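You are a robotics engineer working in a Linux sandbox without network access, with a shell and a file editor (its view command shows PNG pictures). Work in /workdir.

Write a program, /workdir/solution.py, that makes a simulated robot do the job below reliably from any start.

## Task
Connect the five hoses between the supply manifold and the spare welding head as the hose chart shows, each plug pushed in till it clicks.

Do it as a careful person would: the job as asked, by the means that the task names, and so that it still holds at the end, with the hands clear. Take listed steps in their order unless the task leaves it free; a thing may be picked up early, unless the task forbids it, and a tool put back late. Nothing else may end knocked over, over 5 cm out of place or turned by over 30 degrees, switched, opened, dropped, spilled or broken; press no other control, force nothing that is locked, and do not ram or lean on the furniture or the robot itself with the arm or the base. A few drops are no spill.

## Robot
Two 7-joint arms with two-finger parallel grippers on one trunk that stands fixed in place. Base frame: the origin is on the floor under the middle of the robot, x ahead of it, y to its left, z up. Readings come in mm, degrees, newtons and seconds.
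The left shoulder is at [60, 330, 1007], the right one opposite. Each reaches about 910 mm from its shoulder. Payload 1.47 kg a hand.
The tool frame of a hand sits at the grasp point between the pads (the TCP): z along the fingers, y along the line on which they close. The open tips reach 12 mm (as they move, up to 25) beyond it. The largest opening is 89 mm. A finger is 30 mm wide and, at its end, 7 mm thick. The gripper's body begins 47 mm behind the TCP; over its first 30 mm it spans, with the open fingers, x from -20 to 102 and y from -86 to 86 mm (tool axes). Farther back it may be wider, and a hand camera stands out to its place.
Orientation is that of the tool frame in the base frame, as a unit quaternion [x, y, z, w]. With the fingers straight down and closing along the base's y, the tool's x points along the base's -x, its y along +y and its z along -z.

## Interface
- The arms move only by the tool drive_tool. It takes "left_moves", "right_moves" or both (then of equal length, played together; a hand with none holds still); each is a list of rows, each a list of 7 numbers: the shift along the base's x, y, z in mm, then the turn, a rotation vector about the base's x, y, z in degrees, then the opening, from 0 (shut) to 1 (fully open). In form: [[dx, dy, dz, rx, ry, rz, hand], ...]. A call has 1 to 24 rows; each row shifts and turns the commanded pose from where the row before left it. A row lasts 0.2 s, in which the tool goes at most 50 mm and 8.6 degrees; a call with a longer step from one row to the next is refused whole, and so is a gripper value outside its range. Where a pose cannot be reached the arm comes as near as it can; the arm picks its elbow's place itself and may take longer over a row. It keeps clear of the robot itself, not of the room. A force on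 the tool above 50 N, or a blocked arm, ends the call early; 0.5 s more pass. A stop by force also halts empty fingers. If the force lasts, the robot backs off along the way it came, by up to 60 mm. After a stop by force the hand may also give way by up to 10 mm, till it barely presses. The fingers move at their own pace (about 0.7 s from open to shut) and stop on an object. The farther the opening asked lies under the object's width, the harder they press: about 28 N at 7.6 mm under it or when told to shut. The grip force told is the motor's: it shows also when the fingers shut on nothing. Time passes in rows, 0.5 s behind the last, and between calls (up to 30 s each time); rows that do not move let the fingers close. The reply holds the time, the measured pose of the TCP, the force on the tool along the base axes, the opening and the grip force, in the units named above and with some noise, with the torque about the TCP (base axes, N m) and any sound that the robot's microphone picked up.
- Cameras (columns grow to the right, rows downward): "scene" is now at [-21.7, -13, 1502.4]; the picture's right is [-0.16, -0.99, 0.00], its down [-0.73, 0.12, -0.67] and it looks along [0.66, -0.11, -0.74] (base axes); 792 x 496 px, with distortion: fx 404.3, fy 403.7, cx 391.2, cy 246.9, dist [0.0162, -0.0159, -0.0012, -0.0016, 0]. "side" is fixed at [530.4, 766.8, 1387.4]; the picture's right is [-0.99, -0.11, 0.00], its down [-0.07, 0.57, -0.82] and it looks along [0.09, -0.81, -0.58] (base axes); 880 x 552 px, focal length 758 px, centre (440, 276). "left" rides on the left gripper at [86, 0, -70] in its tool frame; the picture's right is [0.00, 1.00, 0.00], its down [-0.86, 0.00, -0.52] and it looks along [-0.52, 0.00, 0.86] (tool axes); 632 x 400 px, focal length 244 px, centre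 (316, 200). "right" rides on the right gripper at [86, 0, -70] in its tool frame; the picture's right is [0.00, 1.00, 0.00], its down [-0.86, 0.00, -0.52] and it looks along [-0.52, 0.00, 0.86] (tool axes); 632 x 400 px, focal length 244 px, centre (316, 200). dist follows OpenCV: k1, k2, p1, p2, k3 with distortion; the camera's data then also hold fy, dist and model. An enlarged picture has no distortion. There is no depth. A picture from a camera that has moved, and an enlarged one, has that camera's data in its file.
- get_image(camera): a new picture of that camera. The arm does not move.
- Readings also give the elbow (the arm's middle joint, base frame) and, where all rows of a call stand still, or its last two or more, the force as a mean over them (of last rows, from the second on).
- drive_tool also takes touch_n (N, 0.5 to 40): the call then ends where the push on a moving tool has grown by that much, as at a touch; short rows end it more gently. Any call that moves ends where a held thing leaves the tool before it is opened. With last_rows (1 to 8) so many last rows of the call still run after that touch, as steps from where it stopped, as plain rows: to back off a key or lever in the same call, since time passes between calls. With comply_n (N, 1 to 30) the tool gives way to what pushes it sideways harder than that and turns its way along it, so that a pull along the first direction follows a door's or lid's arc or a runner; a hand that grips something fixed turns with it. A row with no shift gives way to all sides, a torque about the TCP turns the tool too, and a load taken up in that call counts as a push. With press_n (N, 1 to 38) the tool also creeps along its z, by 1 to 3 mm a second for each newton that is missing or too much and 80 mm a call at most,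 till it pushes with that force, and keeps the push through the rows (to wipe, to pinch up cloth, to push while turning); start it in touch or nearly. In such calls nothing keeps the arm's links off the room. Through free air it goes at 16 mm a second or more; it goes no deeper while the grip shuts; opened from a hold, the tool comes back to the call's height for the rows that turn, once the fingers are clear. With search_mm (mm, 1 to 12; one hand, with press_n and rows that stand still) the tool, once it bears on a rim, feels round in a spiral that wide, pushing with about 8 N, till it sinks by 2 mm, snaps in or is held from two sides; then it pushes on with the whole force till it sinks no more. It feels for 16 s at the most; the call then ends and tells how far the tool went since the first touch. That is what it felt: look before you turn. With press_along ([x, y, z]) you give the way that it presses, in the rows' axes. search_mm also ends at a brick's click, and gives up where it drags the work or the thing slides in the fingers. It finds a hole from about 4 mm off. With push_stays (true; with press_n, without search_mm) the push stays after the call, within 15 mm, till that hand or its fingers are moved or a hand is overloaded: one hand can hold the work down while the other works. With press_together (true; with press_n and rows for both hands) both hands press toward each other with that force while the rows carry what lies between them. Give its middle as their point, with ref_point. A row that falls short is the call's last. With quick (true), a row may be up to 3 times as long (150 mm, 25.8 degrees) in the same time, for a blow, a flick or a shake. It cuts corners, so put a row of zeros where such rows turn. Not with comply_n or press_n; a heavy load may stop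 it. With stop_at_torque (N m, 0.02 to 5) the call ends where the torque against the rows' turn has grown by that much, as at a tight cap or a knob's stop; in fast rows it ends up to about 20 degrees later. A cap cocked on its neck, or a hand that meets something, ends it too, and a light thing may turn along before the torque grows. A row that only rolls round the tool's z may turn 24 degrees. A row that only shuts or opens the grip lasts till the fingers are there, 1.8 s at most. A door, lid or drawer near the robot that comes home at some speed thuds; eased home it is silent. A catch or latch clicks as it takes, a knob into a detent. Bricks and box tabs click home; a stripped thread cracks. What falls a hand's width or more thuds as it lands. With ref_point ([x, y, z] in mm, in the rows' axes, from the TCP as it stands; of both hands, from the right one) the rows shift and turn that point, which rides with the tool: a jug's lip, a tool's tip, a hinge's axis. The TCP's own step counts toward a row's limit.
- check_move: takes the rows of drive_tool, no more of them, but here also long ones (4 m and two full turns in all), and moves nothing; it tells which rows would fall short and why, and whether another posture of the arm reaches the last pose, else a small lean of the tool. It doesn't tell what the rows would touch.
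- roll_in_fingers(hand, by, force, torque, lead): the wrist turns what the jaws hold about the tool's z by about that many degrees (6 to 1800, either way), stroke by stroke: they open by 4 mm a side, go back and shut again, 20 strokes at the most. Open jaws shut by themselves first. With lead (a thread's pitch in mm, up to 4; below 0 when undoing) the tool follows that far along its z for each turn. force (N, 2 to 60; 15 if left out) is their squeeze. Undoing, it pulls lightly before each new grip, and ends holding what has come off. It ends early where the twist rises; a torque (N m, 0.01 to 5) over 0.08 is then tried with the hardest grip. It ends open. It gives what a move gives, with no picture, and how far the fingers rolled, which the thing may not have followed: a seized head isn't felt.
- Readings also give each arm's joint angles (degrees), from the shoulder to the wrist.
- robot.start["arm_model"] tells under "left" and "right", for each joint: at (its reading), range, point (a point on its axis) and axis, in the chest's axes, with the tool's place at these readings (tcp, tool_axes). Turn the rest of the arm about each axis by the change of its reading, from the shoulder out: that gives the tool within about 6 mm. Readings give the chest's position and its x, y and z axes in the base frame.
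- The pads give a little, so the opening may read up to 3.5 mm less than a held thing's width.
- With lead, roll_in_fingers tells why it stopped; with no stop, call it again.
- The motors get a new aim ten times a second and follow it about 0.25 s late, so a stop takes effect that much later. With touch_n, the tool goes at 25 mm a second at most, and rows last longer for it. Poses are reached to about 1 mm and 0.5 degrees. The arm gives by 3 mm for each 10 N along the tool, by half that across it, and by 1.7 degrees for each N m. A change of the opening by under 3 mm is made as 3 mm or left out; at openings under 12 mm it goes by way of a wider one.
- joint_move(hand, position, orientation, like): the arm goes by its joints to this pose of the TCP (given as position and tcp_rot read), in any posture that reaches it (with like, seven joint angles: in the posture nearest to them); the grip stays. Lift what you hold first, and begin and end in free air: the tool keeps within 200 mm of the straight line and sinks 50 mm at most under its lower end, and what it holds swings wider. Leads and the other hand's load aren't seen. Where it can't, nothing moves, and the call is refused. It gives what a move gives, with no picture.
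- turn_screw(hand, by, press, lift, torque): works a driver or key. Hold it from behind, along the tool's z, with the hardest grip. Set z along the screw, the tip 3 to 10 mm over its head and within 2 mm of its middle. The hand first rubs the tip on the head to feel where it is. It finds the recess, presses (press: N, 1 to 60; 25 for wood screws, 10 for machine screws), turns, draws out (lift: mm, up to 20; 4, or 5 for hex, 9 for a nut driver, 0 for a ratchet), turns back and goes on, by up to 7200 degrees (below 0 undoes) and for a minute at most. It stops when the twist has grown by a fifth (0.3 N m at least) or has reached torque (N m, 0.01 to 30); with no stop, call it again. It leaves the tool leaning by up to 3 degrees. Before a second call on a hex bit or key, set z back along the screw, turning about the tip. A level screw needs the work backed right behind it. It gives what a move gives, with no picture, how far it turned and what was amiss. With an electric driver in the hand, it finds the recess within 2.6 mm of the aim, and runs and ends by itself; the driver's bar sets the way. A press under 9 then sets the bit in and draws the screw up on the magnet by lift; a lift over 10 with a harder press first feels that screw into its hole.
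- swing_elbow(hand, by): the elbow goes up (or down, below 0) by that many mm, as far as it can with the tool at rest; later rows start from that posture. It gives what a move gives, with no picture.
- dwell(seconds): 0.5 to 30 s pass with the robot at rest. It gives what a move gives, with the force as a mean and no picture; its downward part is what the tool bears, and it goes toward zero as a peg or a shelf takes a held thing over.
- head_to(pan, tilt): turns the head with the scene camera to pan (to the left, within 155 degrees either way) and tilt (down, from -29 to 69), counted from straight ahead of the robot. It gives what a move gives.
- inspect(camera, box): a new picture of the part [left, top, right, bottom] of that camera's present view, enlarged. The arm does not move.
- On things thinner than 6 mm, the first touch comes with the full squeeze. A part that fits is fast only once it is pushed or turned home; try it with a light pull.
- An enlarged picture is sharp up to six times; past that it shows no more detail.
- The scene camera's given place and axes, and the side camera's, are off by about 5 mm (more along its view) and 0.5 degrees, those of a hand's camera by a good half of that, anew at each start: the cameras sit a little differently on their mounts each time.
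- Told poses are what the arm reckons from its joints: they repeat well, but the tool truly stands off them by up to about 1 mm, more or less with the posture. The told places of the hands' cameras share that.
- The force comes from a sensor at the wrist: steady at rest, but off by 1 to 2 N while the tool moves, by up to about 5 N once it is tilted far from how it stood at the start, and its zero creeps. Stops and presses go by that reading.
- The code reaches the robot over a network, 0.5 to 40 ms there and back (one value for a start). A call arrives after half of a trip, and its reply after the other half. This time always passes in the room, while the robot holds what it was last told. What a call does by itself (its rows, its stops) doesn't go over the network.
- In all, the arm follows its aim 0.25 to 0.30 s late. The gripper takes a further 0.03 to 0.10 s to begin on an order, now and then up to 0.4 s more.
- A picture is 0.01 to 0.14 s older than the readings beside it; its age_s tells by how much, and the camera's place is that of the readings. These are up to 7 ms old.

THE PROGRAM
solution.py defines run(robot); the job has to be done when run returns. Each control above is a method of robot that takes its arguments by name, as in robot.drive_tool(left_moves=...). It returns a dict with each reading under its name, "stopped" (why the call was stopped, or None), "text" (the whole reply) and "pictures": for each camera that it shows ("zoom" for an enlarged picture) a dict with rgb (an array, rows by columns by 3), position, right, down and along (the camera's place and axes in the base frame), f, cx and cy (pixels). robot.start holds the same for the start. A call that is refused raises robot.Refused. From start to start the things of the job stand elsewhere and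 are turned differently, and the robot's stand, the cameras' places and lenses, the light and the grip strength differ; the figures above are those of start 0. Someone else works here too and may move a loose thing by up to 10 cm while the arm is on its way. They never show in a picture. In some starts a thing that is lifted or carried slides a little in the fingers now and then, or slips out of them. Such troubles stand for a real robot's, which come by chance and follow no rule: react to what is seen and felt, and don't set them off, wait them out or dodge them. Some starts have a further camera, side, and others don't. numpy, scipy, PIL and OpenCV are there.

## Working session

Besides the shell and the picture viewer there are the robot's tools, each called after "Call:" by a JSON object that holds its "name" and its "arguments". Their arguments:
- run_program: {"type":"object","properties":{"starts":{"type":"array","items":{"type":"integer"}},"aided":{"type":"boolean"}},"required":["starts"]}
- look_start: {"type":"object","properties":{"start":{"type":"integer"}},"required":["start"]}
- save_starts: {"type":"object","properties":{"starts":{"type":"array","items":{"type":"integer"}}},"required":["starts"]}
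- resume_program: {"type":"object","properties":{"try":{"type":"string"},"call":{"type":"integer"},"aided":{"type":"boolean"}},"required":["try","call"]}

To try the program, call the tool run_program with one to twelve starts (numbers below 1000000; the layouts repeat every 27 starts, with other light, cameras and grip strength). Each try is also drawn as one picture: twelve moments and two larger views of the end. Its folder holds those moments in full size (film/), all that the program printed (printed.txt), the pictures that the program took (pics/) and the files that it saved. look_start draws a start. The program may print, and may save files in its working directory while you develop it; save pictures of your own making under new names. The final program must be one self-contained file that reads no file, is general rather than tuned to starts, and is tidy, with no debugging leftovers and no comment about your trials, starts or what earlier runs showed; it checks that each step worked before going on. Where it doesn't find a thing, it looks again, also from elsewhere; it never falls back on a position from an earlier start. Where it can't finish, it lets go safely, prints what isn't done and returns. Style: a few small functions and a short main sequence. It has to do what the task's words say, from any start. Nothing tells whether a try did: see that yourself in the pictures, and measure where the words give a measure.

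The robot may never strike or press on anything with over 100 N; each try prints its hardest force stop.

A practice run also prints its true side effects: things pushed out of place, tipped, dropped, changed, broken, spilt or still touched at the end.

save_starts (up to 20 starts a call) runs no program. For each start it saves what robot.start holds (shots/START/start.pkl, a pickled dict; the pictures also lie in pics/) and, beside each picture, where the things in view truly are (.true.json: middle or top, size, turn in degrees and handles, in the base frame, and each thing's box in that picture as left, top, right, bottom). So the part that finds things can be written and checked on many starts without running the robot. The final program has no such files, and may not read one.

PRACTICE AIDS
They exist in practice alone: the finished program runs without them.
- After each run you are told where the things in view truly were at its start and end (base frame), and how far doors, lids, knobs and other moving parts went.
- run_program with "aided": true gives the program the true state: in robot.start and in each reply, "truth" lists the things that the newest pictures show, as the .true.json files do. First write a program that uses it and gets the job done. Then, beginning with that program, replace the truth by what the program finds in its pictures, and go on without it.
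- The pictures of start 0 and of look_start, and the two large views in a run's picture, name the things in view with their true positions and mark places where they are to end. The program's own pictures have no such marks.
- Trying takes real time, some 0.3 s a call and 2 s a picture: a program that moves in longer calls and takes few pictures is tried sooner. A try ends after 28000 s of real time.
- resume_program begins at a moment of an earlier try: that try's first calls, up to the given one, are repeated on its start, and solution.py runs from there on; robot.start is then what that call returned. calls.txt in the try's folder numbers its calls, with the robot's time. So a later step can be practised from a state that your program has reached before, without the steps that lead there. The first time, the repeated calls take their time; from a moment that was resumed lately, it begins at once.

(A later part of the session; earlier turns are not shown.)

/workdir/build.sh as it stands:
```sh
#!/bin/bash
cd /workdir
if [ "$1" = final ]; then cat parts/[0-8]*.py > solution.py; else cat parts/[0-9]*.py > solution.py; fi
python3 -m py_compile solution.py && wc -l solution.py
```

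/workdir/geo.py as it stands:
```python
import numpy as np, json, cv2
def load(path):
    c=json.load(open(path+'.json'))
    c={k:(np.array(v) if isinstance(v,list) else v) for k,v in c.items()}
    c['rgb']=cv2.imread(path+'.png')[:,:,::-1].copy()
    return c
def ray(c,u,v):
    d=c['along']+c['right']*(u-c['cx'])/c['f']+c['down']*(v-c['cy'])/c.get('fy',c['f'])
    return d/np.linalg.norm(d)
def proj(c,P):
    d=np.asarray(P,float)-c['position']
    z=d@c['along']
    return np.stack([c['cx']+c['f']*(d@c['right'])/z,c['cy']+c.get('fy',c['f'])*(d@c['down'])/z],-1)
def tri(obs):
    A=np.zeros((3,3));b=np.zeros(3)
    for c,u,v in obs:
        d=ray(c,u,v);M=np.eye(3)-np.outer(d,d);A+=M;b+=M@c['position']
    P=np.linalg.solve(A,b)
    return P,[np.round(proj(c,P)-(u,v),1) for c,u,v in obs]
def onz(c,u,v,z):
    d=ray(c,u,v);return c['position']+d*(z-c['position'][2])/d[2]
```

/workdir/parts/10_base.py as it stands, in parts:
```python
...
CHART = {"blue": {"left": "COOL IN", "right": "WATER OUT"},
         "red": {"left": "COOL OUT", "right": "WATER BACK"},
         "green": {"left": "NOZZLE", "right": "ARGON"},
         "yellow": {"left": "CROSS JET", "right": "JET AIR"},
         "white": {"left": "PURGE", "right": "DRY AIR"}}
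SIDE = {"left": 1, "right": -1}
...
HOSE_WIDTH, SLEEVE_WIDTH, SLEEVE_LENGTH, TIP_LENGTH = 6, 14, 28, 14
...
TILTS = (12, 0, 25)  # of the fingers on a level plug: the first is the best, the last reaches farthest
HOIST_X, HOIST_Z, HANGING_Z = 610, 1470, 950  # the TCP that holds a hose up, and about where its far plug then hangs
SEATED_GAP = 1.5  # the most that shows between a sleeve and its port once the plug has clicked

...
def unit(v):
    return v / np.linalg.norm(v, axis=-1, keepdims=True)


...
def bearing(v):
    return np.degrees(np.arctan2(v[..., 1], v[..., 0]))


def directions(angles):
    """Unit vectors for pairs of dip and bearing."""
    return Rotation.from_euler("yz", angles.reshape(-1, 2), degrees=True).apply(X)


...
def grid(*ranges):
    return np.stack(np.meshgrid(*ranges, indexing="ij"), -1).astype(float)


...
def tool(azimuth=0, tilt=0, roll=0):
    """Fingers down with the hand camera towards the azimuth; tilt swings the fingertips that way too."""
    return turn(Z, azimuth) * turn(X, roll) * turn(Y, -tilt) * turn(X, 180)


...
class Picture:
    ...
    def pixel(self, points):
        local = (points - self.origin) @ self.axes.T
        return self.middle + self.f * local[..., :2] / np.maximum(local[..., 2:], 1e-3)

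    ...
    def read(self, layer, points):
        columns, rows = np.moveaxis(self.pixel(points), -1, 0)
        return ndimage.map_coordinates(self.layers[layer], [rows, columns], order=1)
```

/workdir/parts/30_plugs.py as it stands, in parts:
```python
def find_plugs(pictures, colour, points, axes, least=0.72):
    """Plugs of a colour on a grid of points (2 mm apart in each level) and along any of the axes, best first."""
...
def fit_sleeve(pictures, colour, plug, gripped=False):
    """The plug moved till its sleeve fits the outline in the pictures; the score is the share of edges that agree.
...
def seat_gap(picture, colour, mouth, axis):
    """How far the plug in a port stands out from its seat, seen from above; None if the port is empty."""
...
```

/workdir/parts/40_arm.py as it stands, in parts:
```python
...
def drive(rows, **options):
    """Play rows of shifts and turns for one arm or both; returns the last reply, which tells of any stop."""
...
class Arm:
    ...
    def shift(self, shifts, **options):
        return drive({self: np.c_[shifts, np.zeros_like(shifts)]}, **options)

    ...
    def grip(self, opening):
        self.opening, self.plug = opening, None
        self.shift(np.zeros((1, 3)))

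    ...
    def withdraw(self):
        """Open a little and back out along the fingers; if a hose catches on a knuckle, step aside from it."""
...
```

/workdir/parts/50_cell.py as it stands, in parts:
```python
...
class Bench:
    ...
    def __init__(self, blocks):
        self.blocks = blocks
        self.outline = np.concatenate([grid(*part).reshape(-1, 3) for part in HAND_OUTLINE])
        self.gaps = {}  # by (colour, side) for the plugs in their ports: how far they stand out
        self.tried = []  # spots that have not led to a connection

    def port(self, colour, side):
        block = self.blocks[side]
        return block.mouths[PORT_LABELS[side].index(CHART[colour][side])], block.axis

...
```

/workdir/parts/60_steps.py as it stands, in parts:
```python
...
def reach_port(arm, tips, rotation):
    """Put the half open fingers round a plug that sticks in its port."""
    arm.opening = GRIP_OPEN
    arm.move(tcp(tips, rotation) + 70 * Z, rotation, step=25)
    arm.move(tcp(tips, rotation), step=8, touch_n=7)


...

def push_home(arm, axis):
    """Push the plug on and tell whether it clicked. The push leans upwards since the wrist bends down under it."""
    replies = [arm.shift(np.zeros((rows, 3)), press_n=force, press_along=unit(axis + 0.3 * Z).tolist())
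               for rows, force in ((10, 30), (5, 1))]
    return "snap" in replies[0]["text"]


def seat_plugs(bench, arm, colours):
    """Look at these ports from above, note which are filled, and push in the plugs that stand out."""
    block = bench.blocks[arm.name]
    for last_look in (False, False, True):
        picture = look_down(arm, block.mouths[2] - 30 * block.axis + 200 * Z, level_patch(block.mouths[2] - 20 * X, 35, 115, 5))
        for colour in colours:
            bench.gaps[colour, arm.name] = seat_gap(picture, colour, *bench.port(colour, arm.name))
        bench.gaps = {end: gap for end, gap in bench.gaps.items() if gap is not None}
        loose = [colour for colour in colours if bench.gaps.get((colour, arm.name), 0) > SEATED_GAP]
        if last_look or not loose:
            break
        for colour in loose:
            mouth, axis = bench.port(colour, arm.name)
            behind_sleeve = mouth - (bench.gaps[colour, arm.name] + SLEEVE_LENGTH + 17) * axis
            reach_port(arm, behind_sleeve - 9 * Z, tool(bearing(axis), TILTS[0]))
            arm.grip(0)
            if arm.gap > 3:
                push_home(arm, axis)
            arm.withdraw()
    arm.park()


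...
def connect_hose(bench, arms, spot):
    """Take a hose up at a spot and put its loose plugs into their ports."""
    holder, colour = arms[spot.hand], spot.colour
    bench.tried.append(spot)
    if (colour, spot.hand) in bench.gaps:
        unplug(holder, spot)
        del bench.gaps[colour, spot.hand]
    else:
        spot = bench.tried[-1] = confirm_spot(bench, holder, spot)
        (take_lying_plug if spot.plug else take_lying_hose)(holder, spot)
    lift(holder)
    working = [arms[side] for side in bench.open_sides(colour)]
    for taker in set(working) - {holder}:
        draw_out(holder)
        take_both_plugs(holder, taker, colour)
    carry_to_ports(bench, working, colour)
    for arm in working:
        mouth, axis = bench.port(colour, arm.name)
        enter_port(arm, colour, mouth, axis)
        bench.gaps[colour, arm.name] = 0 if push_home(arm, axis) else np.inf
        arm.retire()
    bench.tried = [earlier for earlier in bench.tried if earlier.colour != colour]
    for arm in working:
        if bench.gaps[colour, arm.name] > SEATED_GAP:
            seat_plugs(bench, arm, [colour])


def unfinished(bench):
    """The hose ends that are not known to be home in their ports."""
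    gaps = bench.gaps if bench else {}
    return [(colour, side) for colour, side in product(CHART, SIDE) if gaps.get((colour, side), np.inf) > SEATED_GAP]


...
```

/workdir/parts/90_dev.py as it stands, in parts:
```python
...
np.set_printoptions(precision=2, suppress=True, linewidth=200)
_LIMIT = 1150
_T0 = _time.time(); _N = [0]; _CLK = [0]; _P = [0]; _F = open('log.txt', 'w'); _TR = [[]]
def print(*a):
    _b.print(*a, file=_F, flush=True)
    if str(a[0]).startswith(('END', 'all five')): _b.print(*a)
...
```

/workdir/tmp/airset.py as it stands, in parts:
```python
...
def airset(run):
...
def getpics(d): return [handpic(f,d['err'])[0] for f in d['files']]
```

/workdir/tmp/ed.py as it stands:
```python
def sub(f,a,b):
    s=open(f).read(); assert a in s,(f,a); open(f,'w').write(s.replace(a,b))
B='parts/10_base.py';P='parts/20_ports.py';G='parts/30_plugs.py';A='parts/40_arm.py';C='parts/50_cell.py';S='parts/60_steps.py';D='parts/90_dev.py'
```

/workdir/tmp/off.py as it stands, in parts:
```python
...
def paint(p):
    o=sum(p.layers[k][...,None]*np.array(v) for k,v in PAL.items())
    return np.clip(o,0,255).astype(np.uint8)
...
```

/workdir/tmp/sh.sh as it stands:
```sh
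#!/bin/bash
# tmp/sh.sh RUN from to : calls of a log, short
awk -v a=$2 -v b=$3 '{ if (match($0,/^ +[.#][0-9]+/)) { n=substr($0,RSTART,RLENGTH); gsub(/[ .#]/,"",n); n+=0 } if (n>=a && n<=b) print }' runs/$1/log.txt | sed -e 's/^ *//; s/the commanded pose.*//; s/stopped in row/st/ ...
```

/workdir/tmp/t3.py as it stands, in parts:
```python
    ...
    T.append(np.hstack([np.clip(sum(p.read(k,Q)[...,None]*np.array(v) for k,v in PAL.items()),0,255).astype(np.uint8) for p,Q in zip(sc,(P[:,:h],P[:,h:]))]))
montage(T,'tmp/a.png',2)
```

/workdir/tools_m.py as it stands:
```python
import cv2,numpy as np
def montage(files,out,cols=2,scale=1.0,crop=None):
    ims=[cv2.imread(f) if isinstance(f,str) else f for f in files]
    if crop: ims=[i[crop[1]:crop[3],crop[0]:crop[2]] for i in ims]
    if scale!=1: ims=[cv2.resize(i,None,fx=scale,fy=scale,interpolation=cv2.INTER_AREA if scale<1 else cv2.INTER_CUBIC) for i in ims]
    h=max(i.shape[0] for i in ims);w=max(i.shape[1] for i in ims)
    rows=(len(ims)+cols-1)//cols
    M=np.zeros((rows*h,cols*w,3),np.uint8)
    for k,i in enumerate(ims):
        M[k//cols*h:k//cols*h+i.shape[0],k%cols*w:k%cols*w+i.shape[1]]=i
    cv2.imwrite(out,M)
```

```bash
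cd /workdir && python3 - <<'E'
exec(open('tmp/ed.py').read())
sub(S,'''def push_home(arm, axis):
    """Push the plug on and tell whether it clicked. The push leans upwards since the wrist bends down under it."""
    replies = [arm.shift(np.zeros((rows, 3)), press_n=force, press_along=unit(axis + 0.3 * Z).tolist())
               for rows, force in ((10, 30), (5, 1))]
    return "snap" in replies[0]["text"]
''','''def push_home(arm, mouth, axis):
    """Push the plug on, rocking it about its tip if it sticks, and tell whether it clicked."""
    way = unit(axis + 0.3 * Z).tolist()  # a little upwards, since the wrist bends down under the push
    for rock in (0, 4, -8, 12, -16, 8):
        rows = np.outer([1, 1, 1, 1, 0, 0, 0, 0], np.r_[0, 0, 0, np.cross(Z, axis) * rock / 4])
        reply = drive({arm: rows}, press_n=29, press_along=way, ref_point=(mouth + 6 * axis - arm.position).tolist())
        clicked = "snap" in reply["text"]
        if clicked:
            break
    arm.shift(np.zeros((5, 3)), press_n=1, press_along=way)
    return clicked
''')
sub(S,'''        for colour in colours:
            bench.gaps[colour, arm.name] = seat_gap(picture, colour, *bench.port(colour, arm.name))
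        bench.gaps = {end: gap for end, gap in bench.gaps.items() if gap is not None}
        loose = [colour for colour in colours if bench.gaps.get((colour, arm.name), 0) > SEATED_GAP]
        if last_look or not loose:
            break
        for colour in loose:
            mouth, axis = bench.port(colour, arm.name)
            behind_sleeve = mouth - (bench.gaps[colour, arm.name] + SLEEVE_LENGTH + 17) * axis
            reach_port(arm, behind_sleeve - 9 * Z, tool(bearing(axis), TILTS[0]))
            arm.grip(0)
            if arm.gap > 3:
                push_home(arm, axis)
            arm.withdraw()
''','''        gaps = {(colour, arm.name): seat_gap(picture, colour, *bench.port(colour, arm.name)) for colour in colours}
        for end, gap in gaps.items():
            clicked = bench.plugged.pop(end, False)
            if gap is not None:
                bench.plugged[end] = gap < (LOOSE_GAP if clicked else SEATED_GAP)
        loose = [end for end in gaps if not bench.plugged.get(end, True)]
        if last_look or not loose:
            break
        for end in loose:
            mouth, axis = bench.port(*end)
            reach_port(arm, mouth - (gaps[end] + SLEEVE_LENGTH + 17) * axis - 9 * Z, tool(bearing(axis), TILTS[0]))
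            arm.grip(0)
            bench.plugged[end] = arm.gap > 3 and push_home(arm, mouth, axis)
            arm.withdraw()
''')
sub(S,'''        bench.gaps[colour, arm.name] = 0 if push_home(arm, axis) else np.inf''','''        bench.plugged[colour, arm.name] = push_home(arm, mouth, axis)''')
sub(S,'''        if bench.gaps[colour, arm.name] > SEATED_GAP:''','''        if not bench.plugged[colour, arm.name]:''')
sub(S,'''    gaps = bench.gaps if bench else {}
    return [(colour, side) for colour, side in product(CHART, SIDE) if gaps.get((colour, side), np.inf) > SEATED_GAP]''','''    return [end for end in product(CHART, SIDE) if not (bench and bench.plugged.get(end))]''')
sub(S,'bench.gaps','bench.plugged')
sub(C,'''self.gaps = {}  # by (colour, side) for the plugs in their ports: how far they stand out''','''self.plugged = {}  # by (colour, side) for the plugs in their ports: whether they are home''')
sub(C,'self.gaps','self.plugged')
sub(B,'''SEATED_GAP = 1.5  # the most that shows between a sleeve and its port once the plug has clicked''','''SEATED_GAP, LOOSE_GAP = 1, 4  # seen between sleeve and port: under the first a plug is home, over the second it is not''')
sub(D,'_LIMIT = 1150','_LIMIT = 1600')
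E
./build.sh; grep -n "gaps" parts/*.py; tmp/sh.sh 028_start1 190 240
```

```text
1012 solution.py
parts/60_steps.py:250:        gaps = {(colour, arm.name): seat_gap(picture, colour, *bench.port(colour, arm.name)) for colour in colours}
parts/60_steps.py:251:        for end, gap in gaps.items():
parts/60_steps.py:255:        loose = [end for end in gaps if not bench.plugged.get(end, True)]
parts/60_steps.py:260:            reach_port(arm, mouth - (gaps[end] + SLEEVE_LENGTH + 17) * axis - 9 * Z, tool(bearing(axis), TILTS[0]))
.190 inspect scene p44 [('r',[711,219,797],93)]
#190 t472 buried_hoses -> set() 
#190 t472 best_spot -> Spot(1 yellow right->plug [563. -78.] az128 tilt12 Plug([560. -74. 747.] yaw127.5 pitch0 1.05)) 
.191 t477 r n12 d[ 183.6 402.5 -113.4] -> [524.3,-78.5,886.1] F[0.3,-0.8,0.4] gap88.3 
.192 get_image right p45 [('r',[711,219,797],93)]
#192 t477 confirm_spot -> Spot(6.8 yellow right->HOSE [ 595. -128.] az112 tilt0 None) 
.193 t482 r n17 d[ 70.5 -49.2 -16.1] -> [593.8,-126.8,871.3] F[0.1,-0.6,0.2] gap25.3 
.194 t484 r n4 d[ 1. -0.9 -61.3] T7 -> [594.8,-127.5,809.9] F[-0.1,-0.9,0.3] gap25.3 
.195 t490 r n24 d[ 0. -0.2 -49.3] T4 -> [594.7,-127.5,764.4] F[-0.5,-0.5,0.4] gap25.3 ['st 22 (right hand): TOUCH; 
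.196 t490 r n1 d[0. 0. 0.] -> [594.7,-127.5,764.4] F[-0.3,-0.5,0.2] gap25.3 
.197 t491 r n1 d[0. 0. 0.] -> [594.7,-128.4,764.4] F[-0.1,-0.5,0.5] gap5.1 
.198 t493 r n3 d[ 0. 0. 25.] T7 -> [594.6,-127.6,789.7] F[0,-0.4,0] gap5.1 
.199 t497 r n9 d[ 0.1 -0.8 80.3] T7 -> [594.4,-128.7,870.2] F[0,-0.6,-0.4] gap5.1 
.200 t507 r n24 d[ 12.1 157.6 177.9] T7 -> [606.6,29.1,1047.6] F[-0.1,-0.9,0.1] gap5.1 
.201 t510 r n7 d[ 3.5 46. 51.9] T7 -> [610.2,75.9,1099.6] F[-0.1,-0.9,-0.4] gap5.1 
.202 t520 r n24 d[ -0.1 -71.3 227.9] T7 -> [609.8,3.6,1326.4] F[0.3,-0.6,-1] gap5.1 
.203 t527 r n15 d[ -0.1 -44.6 142.5] T7 -> [609.8,-40.8,1469.2] F[0.3,-0.4,-0.4] gap5.1 
.204 t530 l n15 d[ 104.3 -398.4 214.5] -> [445.8,81.1,1214.6] F[0.4,0.3,0.2] gap88.8 
.205 inspect left p46 [('r',[711,219,797],94),('y',[625,-14,1536],167),('y',[642,-39,969],15)]
.206 t532 l n7 d[182.5 66.8 -84.3] -> [627.9,147.7,1130.6] F[0.9,-0.1,0.2] gap88.8 
.207 inspect left p47 [('r',[711,219,797],94),('y',[625,-14,1536],167),('y',[651,-40,970],17)]
#207 t532 fit_sleeve -> Plug([641.5 -31. 981.3] yaw74.8 pitch-46.1 0.67) ERR [-8.5 13. 7. ] tilt 17
.208 t535 l n7 d[-115.5 -100. 51.4] -> [512.8,48,1181.4] F[0.7,0,0.1] gap88.8 
.209 inspect left p48 [('r',[711,219,797],94),('y',[625,-14,1536],167),('y',[639,-40,969],15)]
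.210 t538 l n7 d[147.2 50.9 -49.8] -> [658.7,98.4,1130.7] F[0.7,0,-0.1] gap88.8 
.211 inspect left p49 [('r',[711,219,797],94),('y',[625,-14,1536],167),('y',[647,-41,970],16)]
.212 t542 l n17 d[-318.7 381.6 -130.7] -> [341.7,480,999.9] F[0.7,0.1,-0.4] gap88.8 
.213 t548 r n12 d[ 0.2 0.8 -119.2] T7 -> [610.2,-40.2,1350.6] F[0.6,-0.6,-0.9] gap5.1 
.214 t551 l n15 d[ 103. -397.7 214. ] -> [445.1,82.2,1215] F[0.5,0.1,-0.3] gap88.8 
.215 inspect left p50 [('r',[711,219,797],94),('y',[633,-21,1418],168),('y',[640,-49,851],15)]
.216 t553 l n7 d[183.6 66.3 -84.7] -> [629,149,1130.8] F[1.2,0.5,-0.1] gap88.8 
.217 inspect left p51 [('r',[711,219,797],94),('y',[634,-21,1418],168),('y',[640,-49,850],15)]
.218 t557 l n17 d[-289. 331. -130.8] -> [339,481,999.2] F[0.4,0.2,-0.4] gap88.8 
.219 t559 joint_move left 
.220 t564 r n13 d[ -0.2 0.2 -120.6] T7 -> [609.7,-39.6,1229.6] F[0.3,-0.7,-0.5] gap5.1 
.221 t568 l n15 d[ 104.8 -398.3 214.6] -> [444.4,82.1,1214.6] F[0.6,0.3,-0.5] gap88.8 
.222 inspect left p52 [('r',[711,219,797],94),('y',[638,-30,1297],168),('y',[627,-52,811],43)]
.223 t571 l n7 d[183.8 67. -84.3] -> [627.5,148.6,1130.5] F[0.8,-0.1,-0.5] gap88.8 
.224 inspect left p53 [('r',[711,219,797],94),('y',[638,-30,1297],168),('y',[627,-52,811],43)]
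.225 t576 l n17 d[-287.5 331.4 -130.5] -> [341.2,480.6,998.5] F[0.8,0.1,-0.3] gap88.8 
setback: the hanging yellow plug is not seen
.226 t577 l n1 d[-1.2 -0.6 1.5] -> [340.4,479.8,1000.7] F[0.5,0.4,-0.5] gap88.8 
.227 t583 r n14 d[ 10.3 139.6 0. ] T7 -> [619.5,99.9,1229.1] F[0.3,-1.2,-1.1] gap5.6 
.228 t593 r n24 d[ 0.4 -223.4 -82. ] T7 -> [620.1,-123.3,1148.5] F[0,-0.8,0.3] gap5.1 
.229 t596 r n5 d[ 0.1 -46.5 -17.1] T7 -> [619.8,-169.9,1131] F[0.3,-0.8,-0.6] gap5.1 
.230 t606 r n24 d[ 0.1 -152.8 -182.5] T7 -> [618.7,-323,947.8] F[-0.6,-0.3,-0.6] gap5.1 
.231 t610 r n9 d[ 0.1 -57.3 -68.5] T7 -> [620.1,-381,880.2] F[-0.3,-0.3,-0.3] gap5.1 
.232 t614 r n10 d[ -0.1 1. -95.2] T7 -> [619.6,-379.9,785.2] F[-0.3,-0.9,-0.1] gap5.1 
.233 t615 r n1 d[0. 0. 0.] -> [619.6,-379.8,785.2] F[-0.2,-1.1,0.2] gap25.3 
.234 t619 r n9 d[ 0.6 0.4 90. ] T7 -> [620.8,-380.3,875.7] F[-0.6,-0.7,0.1] gap25.3 
.235 t620 r n1 d[ 0. 0. 24.3] -> [620.4,-379.7,899.8] F[-0.4,-0.8,0.7] gap25.3 
.236 t623 r n12 d[-280.4 -100.3 100.2] -> [339.1,-481,999.7] F[0,-0.3,0.5] gap88.8 
.237 t627 joint_move right 
.238 inspect scene p54 [('r',[711,219,797],94),('y',[627,-455,754],85),('y',[663,10,753],60)]
.239 inspect scene p55 [('r',[711,219,797],94),('y',[627,-455,754],85),('y',[663,10,753],60)]
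#239 t627 buried_hoses -> set() 
#239 t627 best_spot -> Spot(6.9 yellow right->HOSE [ 622. -380.] az-68 tilt0 None) 
.240 t630 r n8 d[ 243.6 101. -113.5] -> [582.6,-380.2,886.2] F[0.7,-0.6,0] gap88.8 
```

```bash
cd /workdir && ls runs/028_start1 runs/028_start1/film; ls runs/028_start1/pics | head -12; cat tmp/off.py; cat tmp/hang.py
```

```text
runs/028_start1:
calls.txt
film
film.png
log.txt
pics
printed.txt
solution.py

runs/028_start1/film:
00_0s.png
01_32s.png
02_79s.png
03_117s.png
04_177s.png
05_264s.png
06_369s.png
07_510s.png
08_717s.png
09_842s.png
10_996s.png
11_1158s.png
000_left.json
000_left.png
000_right.json
000_right.png
000_scene.json
000_scene.png
000_side.json
000_side.png
002_scene.json
002_scene.png
009_zoom.json
009_zoom.png
import sys;sys.path.insert(0,'/workdir')
import glob,json
from geo import load
from tools_m import montage
for f in sorted(glob.glob('/workdir/parts/[0-8]*.py')): exec(compile(open(f).read(),f,'exec'))
PAL={'blue':(255,80,0),'green':(0,220,0),'red':(0,0,255),'yellow':(0,230,230),'white':(255,255,255)}
def paint(p):
    o=sum(p.layers[k][...,None]*np.array(v) for k,v in PAL.items())
    return np.clip(o,0,255).astype(np.uint8)
def truth(s):
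    T=[]
    for f in glob.glob(f'/workdir/shots/{s}/pics/*.true.json'):
        for t in json.load(open(f))['things']:
            if t['name'].endswith('plug') and (t['name'].split()[0],t['centre']) not in T: T.append((t['name'].split()[0],t['centre']))
    return T
def handpic(f,e=None):
    c=load(f);p=Picture(c)
    loc=np.array([[0,1,0],[-.8557,0,-.5174],[-.5174,0,.8557]])
    R=Rotation.from_matrix(p.axes.T@loc);pos=p.origin-R.apply([86,0,-70])
    if e is None: e=camera_error(p,pos,R,88.7)
    p.origin=p.origin+R.apply(e);p.rgb=c['rgb']
    return p,e
def rectify(p,P):
    return np.stack([p.read(k,P) for k in 'bgr'],-1).astype(np.uint8)
def drawplug(im,p,pl,col=(255,0,255),k=1):
    q=p.pixel(around(pl.centre,pl.axis,[(14,7),(-14,7),(-14,-7),(14,-7),(14,7),(14,0),(28,0)]))*k
    cv2.polylines(im,[(q*16).astype(np.int32)],False,col,1,cv2.LINE_AA,4)
    cv2.putText(im,'%.2f'%pl.score,tuple(int(v) for v in q[-1]),0,.4,(255,255,255))
def drawpath(im,p,P,col=(0,0,0)):
    cv2.polylines(im,[(p.pixel(P)*16).astype(np.int32)],False,col,1,cv2.LINE_AA,4)
def pics(run):
    import re
    fs=[f[:-4] for f in glob.glob(f'/workdir/runs/{run}/pics/*.png') if '/000_' not in f]
    return sorted(fs,key=lambda f:int(f.split('/')[-1].split('_')[0]))
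import sys,re,ast
import numpy as np
for run in sys.argv[1:]:
    L=open(f'runs/{run}/log.txt').read().split('\n');pos={};row=None;print('==',run)
    for l in L:
        m=re.search(r'\.(\d+) t\d+ ([lr]) n.*?-> (\[.*?\])',l)
        if m: pos[m.group(2)]=np.array(ast.literal_eval(m.group(3)))
        m=re.search(r'(best|confirm)_spot -> Spot\(\S+ (\S+) \S+->(\S+)',l)
        if m: col,kind=m.group(2),m.group(3)
        m=re.search(r'\.(\d+) inspect (l|r)\w+ p(\d+) (\[.*)',l)
        if m and m.group(2) in pos:
            o='l' if m.group(2)=='r' else 'r'
            if o in pos and pos[o][2]>1250:
                T=sorted([t for t in ast.literal_eval(m.group(4)) if t[0]==col[0]],key=lambda t:t[1][2])
                if row is None: row=f'#{m.group(1)} p{m.group(3)} {col} {kind} {o} z{pos[o][2]:.0f}:'
                row+=' %s/%d'%(','.join('%d'%v for v in np.array(T[0][1])-pos[o]),T[0][2]) if T else ' ?'
        if row and 'fit_sleeve' in l: row+=' E'+re.sub(r' +',',',re.search(r'ERR \[ *(.*?) *\]',l).group(1)) if 'ERR' in l else ' fit'
        if row and (l.startswith('setback') or ' T7 ' in l): print(row,l[9:40] if l.startswith('setback') else '');row=None
```

```bash
cd /workdir && python3 tmp/hang.py 028_start{0,1,2,4,5,7,8,10,13,17,19,21}
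```

```text
== 028_start0
#41 p12 blue HOSE l z1471: 69,45,-385/53 70,44,-386/53 
#47 p14 blue HOSE l z1350: 49,69,-386/53 50,69,-386/53 E1.9,-3.9,-0.5 50,69,-386/53 50,69,-387/53 E-10.7,23.8,-9.9 
#67 p18 blue HOSE r z1466: 14,-2,-520/42 14,-2,-520/42 E-0.9,0.2,0.7 14,-2,-520/42 14,-2,-520/42 E-0.5,-0.5,-0.4 
#152 p36 red plug r z1471: -6,-16,-552/24 -6,-16,-552/24 E0.1,-3.,-1.9 -6,-16,-552/24 -6,-16,-552/24 E-0.7,1.4,0.7 
#228 p50 green plug r z1469: 42,-51,-567/5 50,-39,-568/5 E2.4,-29.,-16.9 50,-39,-568/5 50,-39,-568/5 E-0.6,-1.,-0.3 
#283 p61 yellow plug r z1473: -32,18,-559/6 -28,10,-560/5 E-0.5,0.4,0.6 -28,10,-560/5 -28,10,-560/5 E-0.4,-1.9,-0.8 
#338 p72 white plug r z1469: -34,-15,-566/3 -24,20,-566/6 E-5.5,-36.3,-10.1 -32,6,-566/5 -32,6,-566/5 E-0.3,-1.1,-0.2 
== 028_start1
#72 p19 blue plug l z1468: -30,4,-578/4 -30,4,-578/3 E-2.5,-1.8,0.3 -30,4,-578/4 -30,4,-578/4 E-2.4,-2.3,0.1 
#124 p30 red plug r z1469: -8,-36,-554/16 -12,-36,-553/17 E0.6,16.6,0.4 -25,30,-549/25 -27,-18,-552/20 
#134 p34 red plug r z1461: -21,3,-552/21 -21,6,-552/21 E-1.,-5.3,-3. -21,5,-552/21 -21,5,-552/21 E-1.,-2.,-1.2 
#205 p46 yellow HOSE r z1469: 32,1,-500/15 41,0,-499/17 E-8.5,13.,7. 29,0,-500/15 37,0,-499/16 
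#215 p50 yellow HOSE r z1351: 29,-8,-499/15 29,-8,-500/15 
#254 p57 yellow HOSE r z1470: -43,7,-473/15 -41,7,-474/15 E-1.,-0.9,-0.2 -42,7,-474/15 -42,7,-473/15 E1.7,-6.,-4. 
#274 p61 yellow HOSE l z1471: 2,49,-560/4 2,49,-560/4 E-1.7,-1.1,-0.1 2,49,-560/4 2,49,-560/4 E-0.9,0.5,-2.2 
#352 p74 green HOSE l z1468: -16,-29,-503/5 -2,-34,-502/6 E-1.5,17.6,-13.4 -5,-32,-503/5 -12,-30,-504/4 E-0.1,-4.5,5.1 
#372 p78 green HOSE r z1469: -42,-22,-539/50 -42,-22,-538/50 E0.2,-4.6,-4.6 -42,-22,-539/50 -42,-22,-538/50 E-0.8,1.5,0.1 
== 028_start2
#44 p14 yellow plug r z1468: 3,-33,-560/5 3,-33,-560/5 E-0.9,0.2,-0.9 3,-33,-560/5 3,-33,-560/5 E0.4,-1.2,-1.2 
#97 p25 red plug l z1470: -30,-10,-563/5 -30,-10,-563/5 E0.7,-1.5,-0.9 -30,-10,-563/5 -30,-10,-563/5 E0.4,-1.6,-0.3 
#148 p34 blue HOSE l z1471: 42,-40,-273/21 39,-41,-273/21 
#154 p36 blue HOSE l z1349: 49,-24,-273/22 49,-24,-273/22 
#181 p42 blue HOSE r z1468: -14,0,-538/25 -14,0,-538/26 E-1.,-1.6,-1.1 -14,0,-538/26 -14,0,-538/26 E-0.3,-1.2,-1.2 
#297 p71 green HOSE l z1471: 30,45,-439/24 19,51,-439/24 E-0.2,-19.9,3.1 25,50,-438/24 29,49,-438/25 E-0.2,2.7,-2.3 
#318 p75 green HOSE r z1471: -6,16,-551/15 -6,16,-551/15 E-0.7,-0.8,-1.1 -6,16,-551/15 -6,16,-551/15 E-0.7,0.3,-0.2 
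== 028_start4
#40 p12 blue HOSE l z1468: 49,-27,-340/71 50,-27,-339/71 
#46 p14 blue HOSE l z1349: 57,-9,-340/71 57,-10,-340/71 E-0.6,1.8,0.1 57,-10,-340/71 57,-10,-340/71 E0.9,5.5,-4.6 
#66 p18 blue HOSE r z1468: -64,37,-486/105 -64,37,-486/105 E-1.8,10.3,-4.9 -64,37,-486/105 -64,37,-486/105 E3.9,-13.8,-4.8 
#104 p25 red HOSE r z1468: 29,28,-469/10 32,31,-469/11 E-0.4,-6.2,0.9 30,30,-469/10 31,30,-469/10 E-0.7,-2.8,-1.1 
#125 p29 red HOSE l z1468: -51,11,-553/2 -51,11,-553/2 E0.1,1.3,-1.4 -51,11,-553/2 -51,11,-553/2 E0.1,2.5,-1. 
#178 p40 blue plug r z1469: -16,34,-503/50 -31,39,-502/47 E6.8,-4.4,-6.3 -30,40,-502/47 -30,40,-502/47 E-0.1,2.4,0.9 
#254 p54 green plug l z1469: -34,0,-562/5 -34,0,-562/5 E0.5,1.8,-1.1 -34,0,-562/5 -34,0,-562/5 E-0.2,1.,-0.5 
#310 p65 white plug r z1469: 8,-31,-562/5 8,-31,-562/5 E-0.5,0.2,0.9 8,-31,-562/5 8,-31,-562/5 E-0.1,-0.9,-5.8 
== 028_start5
#44 p14 red plug r z1470: 4,-6,-566/19 4,-6,-566/19 E-1.,-0.9,-1.3 4,-6,-566/19 4,-6,-566/19 E-0.9,-0.7,-1.3 
#97 p25 blue plug l z1470: 4,26,-558/12 4,26,-558/12 E1.2,0.8,1.4 4,26,-558/12 4,26,-558/12 E0.8,1.9,0.4 
#192 p44 yellow plug r z1470: -22,14,-562/5 -22,14,-562/5 E0.2,0.1,-0.3 -22,14,-562/5 -22,14,-562/5 E0.2,-0.8,-0.7 
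#266 p58 green plug l z1469: -25,-8,-566/5 -26,-10,-565/5 E0.6,0.4,1. -27,-9,-566/5 -26,-10,-565/5 E0.6,2.,-0.4 
#364 p75 white plug r z1472: 10,-27,-562/5 10,-27,-562/5 E-0.9,-0.6,-1. 10,-27,-562/5 10,-27,-562/5 E-0.4,-1.2,-1.1 
== 028_start7
#41 p12 yellow HOSE r z1472: 63,53,-324/36 63,53,-324/36 
#47 p14 yellow HOSE r z1350: 78,28,-323/36 78,27,-323/36 E-0.2,-0.1,0.9 78,27,-324/35 78,27,-323/36 E-0.5,0.2,0.8 
#66 p18 yellow HOSE l z1466: 3,4,-529/51 3,4,-529/51 E-0.7,0.2,2.2 3,4,-529/51 3,4,-529/51 
#77 p22 yellow HOSE l z1460: 9,1,-530/50 1,4,-530/51 E1.2,-10.,14.2 1,4,-529/51 1,4,-529/51 E-0.2,1.3,0.2 
#131 p33 red plug r z1469: 7,-32,-560/5 7,-32,-560/5 E-1.5,0.6,1.2 7,-32,-560/5 7,-32,-560/5 E-1.2,-0.1,0.9 
#184 p44 green plug l z1469: -38,11,-566/2 27,26,-564/7 
#190 p46 green plug l z1460: -1,31,-564/5 -3,31,-563/5 E-0.5,-1.8,3.2 -1,31,-564/5 -3,31,-564/4 E-0.8,-3.1,2.3 
#244 p57 blue plug l z1472: 2,22,-566/4 7,41,-564/6 E0.5,-5.6,2.3 9,19,-566/5 7,26,-565/5 E-0.6,-8.3,4.6 
#313 p72 blue HOSE l z1468: -24,34,-493/5 -23,35,-493/5 E-0.8,0.4,1.2 -20,35,-493/4 -18,37,-493/4 E-2.2,-1.,1.7 
#333 p76 blue HOSE r z1473: 0,39,-559/9 14,-40,-559/5 
#340 p78 blue HOSE r z1461: 6,-7,-561/4 6,-7,-561/4 E-0.5,-0.5,0.8 6,-7,-561/4 6,-7,-561/4 E-0.7,0.6,1.7 
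#392 p89 white plug r z1470: 7,-30,-563/5 6,-30,-563/5 E-0.3,0.3,1.5 7,-30,-563/5 6,-30,-563/5 E-0.7,0.2,1.9 
== 028_start8
#44 p14 yellow plug l z1469: -30,-7,-560/5 -30,-7,-560/5 E2.1,-2.8,-0.9 -30,-7,-560/5 -30,-7,-560/5 E2.,-2.2,-0.5 
#97 p25 blue plug l z1471: -21,35,-570/13 -21,35,-570/13 E2.8,-2.5,-0.8 -21,35,-570/13 -21,35,-570/13 E2.3,-2.7,-0.5 
#149 p36 red plug l z1470: 6,28,-565/5 6,28,-565/5 E1.6,-3.5,-0.5 6,28,-565/5 6,28,-565/5 E1.2,-2.6,-0.8 
#202 p47 green plug l z1467: 6,31,-560/5 6,31,-560/5 E2.3,-2.2,-0.6 6,31,-560/5 6,31,-560/5 E1.8,-1.7,-1.3 
#277 p61 white plug r z1469: 8,-26,-564/5 9,-26,-564/5 E2.7,1.,1. 9,-26,-564/5 9,-25,-564/5 E1.4,-0.1,6.6 
== 028_start10
#44 p14 blue plug l z1469: 7,27,-562/5 7,27,-562/5 E-1.6,1.3,0.8 7,27,-562/5 7,27,-562/5 E-1.5,-0.2,2. 
#94 p23 red HOSE r z1468: 33,13,-501/6 32,-14,-502/5 E-0.9,30.1,4.2 35,-7,-501/5 35,2,-501/5 E2.4,-4.9,-3.7 
#115 p27 red HOSE l z1473: -36,-10,-557/21 -36,-10,-557/21 E-2.,1.8,-0.9 -36,-10,-557/21 -36,-10,-557/21 E-1.3,0.8,-1.2 
#168 p38 yellow plug l z1470: -22,0,-562/3 -31,-10,-561/5 E-1.6,0.2,0.6 -31,-10,-561/5 -31,-10,-561/5 E-1.9,0.2,1.2 
#231 p52 green HOSE l z1468: -13,-25,-520/5 -19,-10,-520/4 E-3.3,-21.3,12. -22,-17,-520/5 -20,-8,-520/4 E-5.,-15.3,7.9 
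#274 p61 green plug r z1469: -53,-3,-552/24 -53,-3,-552/24 E1.9,1.9,0.8 -53,-3,-552/24 -53,-3,-552/24 E1.,0.6,-0.9 
#331 p72 white plug r z1469: -30,8,-563/5 -30,8,-563/5 E1.4,0.3,0.5 -30,8,-563/5 -30,8,-563/5 E1.6,1.5,0.7 
== 028_start13
#44 p14 red plug r z1468: 8,-29,-561/5 8,-29,-561/5 E-0.1,0.6,2.2 8,-29,-561/5 8,-29,-561/5 E-0.,-0.2,1.5 
#97 p25 blue plug l z1471: 9,29,-561/5 9,29,-561/5 E1.7,2.,-2.1 9,29,-561/5 9,29,-561/5 E1.6,0.9,-1.2 
#169 p37 yellow HOSE r z1469: 42,5,-496/6 32,-5,-497/5 E-4.4,23.3,11.4 29,3,-498/4 37,-1,-497/5 E0.6,-9.5,-3. 
#190 p41 yellow HOSE l z1469: -41,-3,-556/27 -41,-3,-556/27 E2.,1.9,-1.2 -41,-3,-556/27 -41,-3,-556/27 E1.9,2.1,-1.4 
#273 p58 green plug l z1468: 1,24,-554/5 1,23,-554/5 E0.9,1.,-1.3 1,24,-554/5 1,23,-554/5 E1.3,1.4,-2.1 
#329 p69 white plug r z1473: 6,-31,-562/5 6,-31,-562/5 E0.5,0.5,2.3 6,-31,-562/5 6,-31,-562/5 E0.7,-0.9,6.3 
== 028_start17
#44 p14 red plug r z1469: -33,-15,-569/27 -33,-15,-569/27 E-0.2,-1.3,-0.1 -33,-15,-569/27 -33,-15,-569/27 E0.3,-0.7,0.5 
#96 p25 yellow plug r z1467: 8,-29,-563/5 8,-28,-563/5 E-0.1,-1.3,-0.3 8,-28,-563/5 8,-29,-563/5 E0.4,-0.5,-0.5 
#146 p34 green HOSE l z1468: 34,-39,73/154 34,-39,73/154 
#153 p36 green HOSE l z1350: 44,-25,75/154 44,-25,75/154 
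#196 p45 blue HOSE l z1469: 23,-41,-433/5 23,-41,-433/5 E-1.5,-2.7,-2.5 23,-41,-433/5 23,-41,-433/5 E-1.1,-1.8,-3.1 
#217 p49 blue HOSE r z1470: -42,-15,-562/4 -42,-15,-562/4 E-0.4,-0.6,0.6 -42,-15,-562/4 -42,-15,-562/4 E-0.1,-0.2,0.6 
#307 p69 white plug r z1469: 6,-30,-567/5 6,-30,-567/5 E-0.7,-0.3,0.2 6,-30,-567/5 6,-30,-567/5 E-0.7,-0.2,-0.1 
#382 p83 green HOSE r z1470: 88,73,-336/5 76,84,-337/6 
#388 p85 green HOSE r z1349: 104,46,-337/5 101,52,-336/5 
== 028_start19
#69 p17 yellow HOSE r z1469: 100,23,-361/27 99,24,-361/27 
#76 p19 yellow HOSE r z1350: 103,-4,-361/27 103,-6,-361/27 
#119 p28 yellow plug r z1468: -17,-25,-542/27 -17,-25,-542/27 
#125 p30 yellow plug r z1460: -24,-23,-541/28 -27,-15,-541/27 
#132 p32 yellow plug r z1450: -30,-4,-542/27 -29,-6,-542/27 E0.8,2.,1.9 -29,-6,-542/27 -29,-6,-542/27 E0.6,1.,1.9 
#202 p46 red plug r z1470: -28,-40,-379/18 -28,-40,-379/18 
#208 p48 red plug r z1460: -41,-30,-378/18 -40,-30,-378/18 
#215 p50 red plug r z1450: -49,-12,-379/18 -48,-13,-379/18 the hanging red plug is not see
#249 p57 blue plug l z1471: -28,1,-577/3 -28,1,-577/3 E-0.9,1.,-0.6 -28,1,-577/3 -28,1,-577/4 E-0.9,0.7,-0.7 
#302 p68 red plug r z1470: 5,-16,-375/18 5,-16,-375/18 
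#309 p70 red plug r z1460: 0,-18,-376/18 0,-17,-376/18 
#315 p72 red plug r z1450: -4,-16,-375/18 -4,-16,-375/18 the hanging red plug is not see
#348 p77 red HOSE r z1469: 49,44,-334/17 49,47,-334/18 
#354 p79 red HOSE r z1351: 63,27,-333/18 63,27,-333/18 E1.1,0.3,0.6 63,27,-334/18 63,27,-333/18 E0.6,0.2,0.9 
#373 p83 red HOSE l z1470: -36,-10,-373/5 -36,-10,-373/5 
#380 p85 red HOSE l z1460: -33,-21,-373/5 -31,-22,-373/5 
#386 p87 red HOSE l z1450: -23,-30,-373/5 -23,-30,-373/5 the hanging red plug is not see
== 028_start21
#73 p19 red plug r z1468: 9,-29,-560/5 9,-29,-559/5 E0.8,-2.2,-1.5 9,-29,-559/5 9,-29,-559/5 E1.1,-1.,-0.4 
#127 p30 blue plug l z1468: 0,25,-578/4 1,24,-578/3 E0.8,1.5,-1.4 1,25,-578/4 1,25,-578/4 E0.2,-1.9,-0.1 
#201 p46 yellow plug l z1471: 7,28,-561/5 7,28,-561/5 E0.8,-1.8,0.8 7,28,-561/5 7,28,-561/5 E1.,-0.8,-0.2 
#251 p55 green HOSE l z1472: 50,-28,-436/7 26,-16,-439/3 
#257 p57 green HOSE l z1349: 43,-8,-438/5 44,-8,-437/5 E1.5,-0.4,-1.3 42,-7,-438/5 42,-8,-438/5 E1.3,-0.6,-0.1 
#277 p61 green HOSE r z1468: -26,18,-559/5 -24,-2,-561/3 
#283 p63 green HOSE r z1460: -22,14,-559/4 -22,14,-559/4 E1.1,-1.7,-1.5 -22,14,-559/4 -22,14,-559/4 E1.4,-0.8,-0.2 
#338 p74 white plug r z1470: -24,12,-564/5 -24,12,-564/5 E1.7,-1.3,0.3 -24,12,-564/5 -24,12,-564/5 E1.7,-1.5,0.7 
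```

```bash
cd /workdir && cat tmp/airset.py tmp/t1.py; cat tools_m.py; cat geo.py | head -30
```

```text
import sys,re,ast;sys.path.insert(0,'/workdir/tmp')
from off import *
def airset(run):
    L=open(f'runs/{run}/log.txt').read().split('\n');pos={};out=[];pend=[];err={};k=0
    for l in L:
        m=re.search(r'camera_error -> \[(.*?)\]',l)
        if m: err[last]=np.array(m.group(1).split(),float)
        m=re.search(r'\.(\d+) t\d+ ([lr]) n.*?-> (\[.*?\])',l)
        if m: pos[m.group(2)]=np.array(ast.literal_eval(m.group(3)));last=m.group(2)
        m=re.search(r'(best|confirm)_spot -> Spot\(\S+ (\S+) \S+->(\S+)',l)
        if m: col,kind=m.group(2),m.group(3)
        m=re.search(r'\.(\d+) inspect (l|r)\w+ p(\d+) (\[.*)',l)
        if m and m.group(2) in pos:
            h=m.group(2);o='l' if h=='r' else 'r'
            if o in pos and pos[o][2]>1250:
                T=sorted([t for t in ast.literal_eval(m.group(4)) if t[0]==col[0]],key=lambda t:t[1][2])
                pend.append((pics(run)[int(m.group(3))],T[0] if T else None))
                if len(pend)==2:
                    if pend[1][1] and pend[1][1][1][2]<1100: out.append(dict(files=[p[0] for p in pend],truth=[p[1] for p in pend],colour=col,err=err[h],holder=pos[o],hand=h))
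                    pend=[]
    return out
def getpics(d): return [handpic(f,d['err'])[0] for f in d['files']]
exec(open('tmp/airset.py').read())
D=sum([airset(f'027_start{s}') for s in (0,5,10,13)],[])
axes = Rotation.from_euler("yz", grid([90, 72, 54,36,18], np.arange(0, 360, 30)).reshape(-1, 2), degrees=True).apply(X)
E=[]
for d in D:
    t=np.array(d['truth'][1][1],float)
    if np.abs(np.array(d['truth'][0][1])-t).max()>1: continue
    P=getpics(d);c=d['colour']
    space=t+grid(*[np.arange(-80,81,2)]*2,np.arange(-80,81,4))
    pl=find_plugs(P,c,space,axes,0.55)
    o='%s %s tilt%d '%(d['files'][0][9:-5].replace('/pics',''),c,d['truth'][1][2])
    if pl:
        f=fit_sleeve(P,c,pl[0]); e=f.centre+6*f.axis-t; tilt=np.degrees(np.arccos(-f.axis[2]))
        o+='s%s fit%.2f E%s tilt %.0f'%([round(float(p.score),2) for p in pl[:3]],f.score,e.round(1),tilt); E.append([*e,tilt-d['truth'][1][2]])
    if not pl or pl[0].score<0.75 or f.score<0.65 or abs(e).max()>4 or len(pl)>1: print(o)
E=np.array(E);print(len(E),np.median(E,0),np.percentile(abs(E),90,axis=0))
import cv2,numpy as np
def montage(files,out,cols=2,scale=1.0,crop=None):
    ims=[cv2.imread(f) if isinstance(f,str) else f for f in files]
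    if crop: ims=[i[crop[1]:crop[3],crop[0]:crop[2]] for i in ims]
    if scale!=1: ims=[cv2.resize(i,None,fx=scale,fy=scale,interpolation=cv2.INTER_AREA if scale<1 else cv2.INTER_CUBIC) for i in ims]
    h=max(i.shape[0] for i in ims);w=max(i.shape[1] for i in ims)
    rows=(len(ims)+cols-1)//cols
    M=np.zeros((rows*h,cols*w,3),np.uint8)
    for k,i in enumerate(ims):
        M[k//cols*h:k//cols*h+i.shape[0],k%cols*w:k%cols*w+i.shape[1]]=i
    cv2.imwrite(out,M)
import numpy as np, json, cv2
def load(path):
    c=json.load(open(path+'.json'))
    c={k:(np.array(v) if isinstance(v,list) else v) for k,v in c.items()}
    c['rgb']=cv2.imread(path+'.png')[:,:,::-1].copy()
    return c
def ray(c,u,v):
    d=c['along']+c['right']*(u-c['cx'])/c['f']+c['down']*(v-c['cy'])/c.get('fy',c['f'])
    return d/np.linalg.norm(d)
def proj(c,P):
    d=np.asarray(P,float)-c['position']
    z=d@c['along']
    return np.stack([c['cx']+c['f']*(d@c['right'])/z,c['cy']+c.get('fy',c['f'])*(d@c['down'])/z],-1)
def tri(obs):
    A=np.zeros((3,3));b=np.zeros(3)
    for c,u,v in obs:
        d=ray(c,u,v);M=np.eye(3)-np.outer(d,d);A+=M;b+=M@c['position']
    P=np.linalg.solve(A,b)
    return P,[np.round(proj(c,P)-(u,v),1) for c,u,v in obs]
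def onz(c,u,v,z):
    d=ray(c,u,v);return c['position']+d*(z-c['position'][2])/d[2]
```

```bash
cd /workdir && nproc && cat > tmp/t5.py <<'E'
exec(open('tmp/airset.py').read())
from multiprocessing import Pool
runs=sys.argv[1:] or [r[5:] for r in sorted(glob.glob('runs/028_start*'))]
D=sum([airset(r) for r in runs],[])
axes = directions(grid(np.arange(18, 91, 18), np.arange(0, 360, 30)))
def one(d):
    t=np.array(d['truth'][1][1],float)
    if d['truth'][0] is None or np.abs(np.array(d['truth'][0][1])-t).max()>1: return
    P=getpics(d);c=d['colour']
    far=np.linalg.norm(P[1].origin-np.r_[d['holder'][:2],950]-[0,235*1.25*(1 if d['hand']=='l' else -1),150])<15
    if far:
        c0=np.r_[d['holder'][:2],950]
        if abs(t-c0).max()>88: return
        space=c0+grid(*[np.arange(-92,93,2)]*2,np.arange(-92,93,4))
    else: space=t+grid(*[np.arange(-24,25,2)]*3)
    pl=find_plugs(P,c,space,axes,0.58)
    o='%s %s %s tilt%d '%(d['files'][0][5:-5].replace('/pics',''),'far' if far else 'near',c,d['truth'][1][2]); E=None
    if pl:
        f=fit_sleeve(P,c,pl[0]); e=f.centre+6*f.axis-t; tilt=np.degrees(np.arccos(-f.axis[2]))
        o+='s%s fit%.2f E%s tilt %.0f'%([round(float(p.score),2) for p in pl[:3]],f.score,e.round(1),tilt); E=[*e,tilt-d['truth'][1][2]]
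    return (not pl or pl[0].score<0.7 or f.score<0.6 or abs(e).max()>4), o, E
R=[r for r in Pool(4).map(one,D) if r]
for b,o,e in R:
    if b: print(o)
E=np.array([e for b,o,e in R if e]);print(len(R),len(E),np.median(E,0),np.percentile(abs(E),90,axis=0))
E
time python3 tmp/t5.py
```

```text
2
dir/runs/028_start0/065 near blue tilt53 
dir/runs/028_start1/302 near yellow tilt15 s[0.89] fit0.65 E[ 1.4 -5.6 -3.7] tilt 14
dir/runs/028_start1/423 far green tilt50 s[1.01] fit0.81 E[ 0.2 -4.6 -4.6] tilt 49
dir/runs/028_start19/150 far yellow tilt27 
dir/runs/028_start19/169 near yellow tilt27 s[0.62] fit0.92 E[0.6 1.1 1.9] tilt 27
dir/runs/028_start2/057 far yellow tilt5 s[0.68] fit0.71 E[-0.9  0.2 -0.9] tilt 3
dir/runs/028_start4/065 near blue tilt71 s[0.95, 0.81, 0.76] fit0.85 E[ 0.9  5.2 -4.4] tilt 64
dir/runs/028_start4/088 far blue tilt105 s[0.71, 0.6] fit0.88 E[-1.8 10.5 -4.7] tilt 75
dir/runs/028_start4/092 near blue tilt105 s[0.68] fit0.79 E[  4.3 -14.8  -6.7] tilt 57
dir/runs/028_start7/092 near yellow tilt51 
dir/runs/028_start8/320 far white tilt5 s[0.7] fit0.92 E[2.7 0.9 0.9] tilt 5
dir/runs/028_start8/325 near white tilt5 s[0.65] fit0.85 E[ 1.  -0.1 11.9] tilt 5
115 112 [ 0.06313203 -0.20193138 -0.33641734 -0.00866364] [1.93255399 2.66474528 2.1779011  1.50106073]
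real	0m18.036s
user	0m31.204s
sys	0m2.561s
```

```bash
cd /workdir && cat > tmp/t6.py <<'E'
exec(open('tmp/airset.py').read())
want=sys.argv[1:]
ims=[]
for w in want:
    run,n=w.split('/')
    d=[d for d in airset('028_start'+run) if d['files'][0].split('/')[-1].startswith(n)][0]
    t=np.array(d['truth'][1][1],float)
    for p,f in zip(getpics(d),d['files']):
        u,v=p.pixel(t); r=55*p.f/np.linalg.norm(t-p.origin)
        M=np.array([[110/r,0,110-u*110/r],[0,110/r,110-v*110/r]])
        a=cv2.warpAffine(p.rgb[...,::-1].copy(),M,(220,220)); b=cv2.warpAffine(paint(p),M,(220,220))
        cv2.putText(a,w,(2,12),0,.4,(255,0,255))
        ims+=[a,b]
montage(ims,'tmp/a.png',cols=8)
E
python3 tmp/t6.py 0/065 1/302 19/150 19/169 4/065 4/092 7/092 8/325
```

```text
(no output)
```

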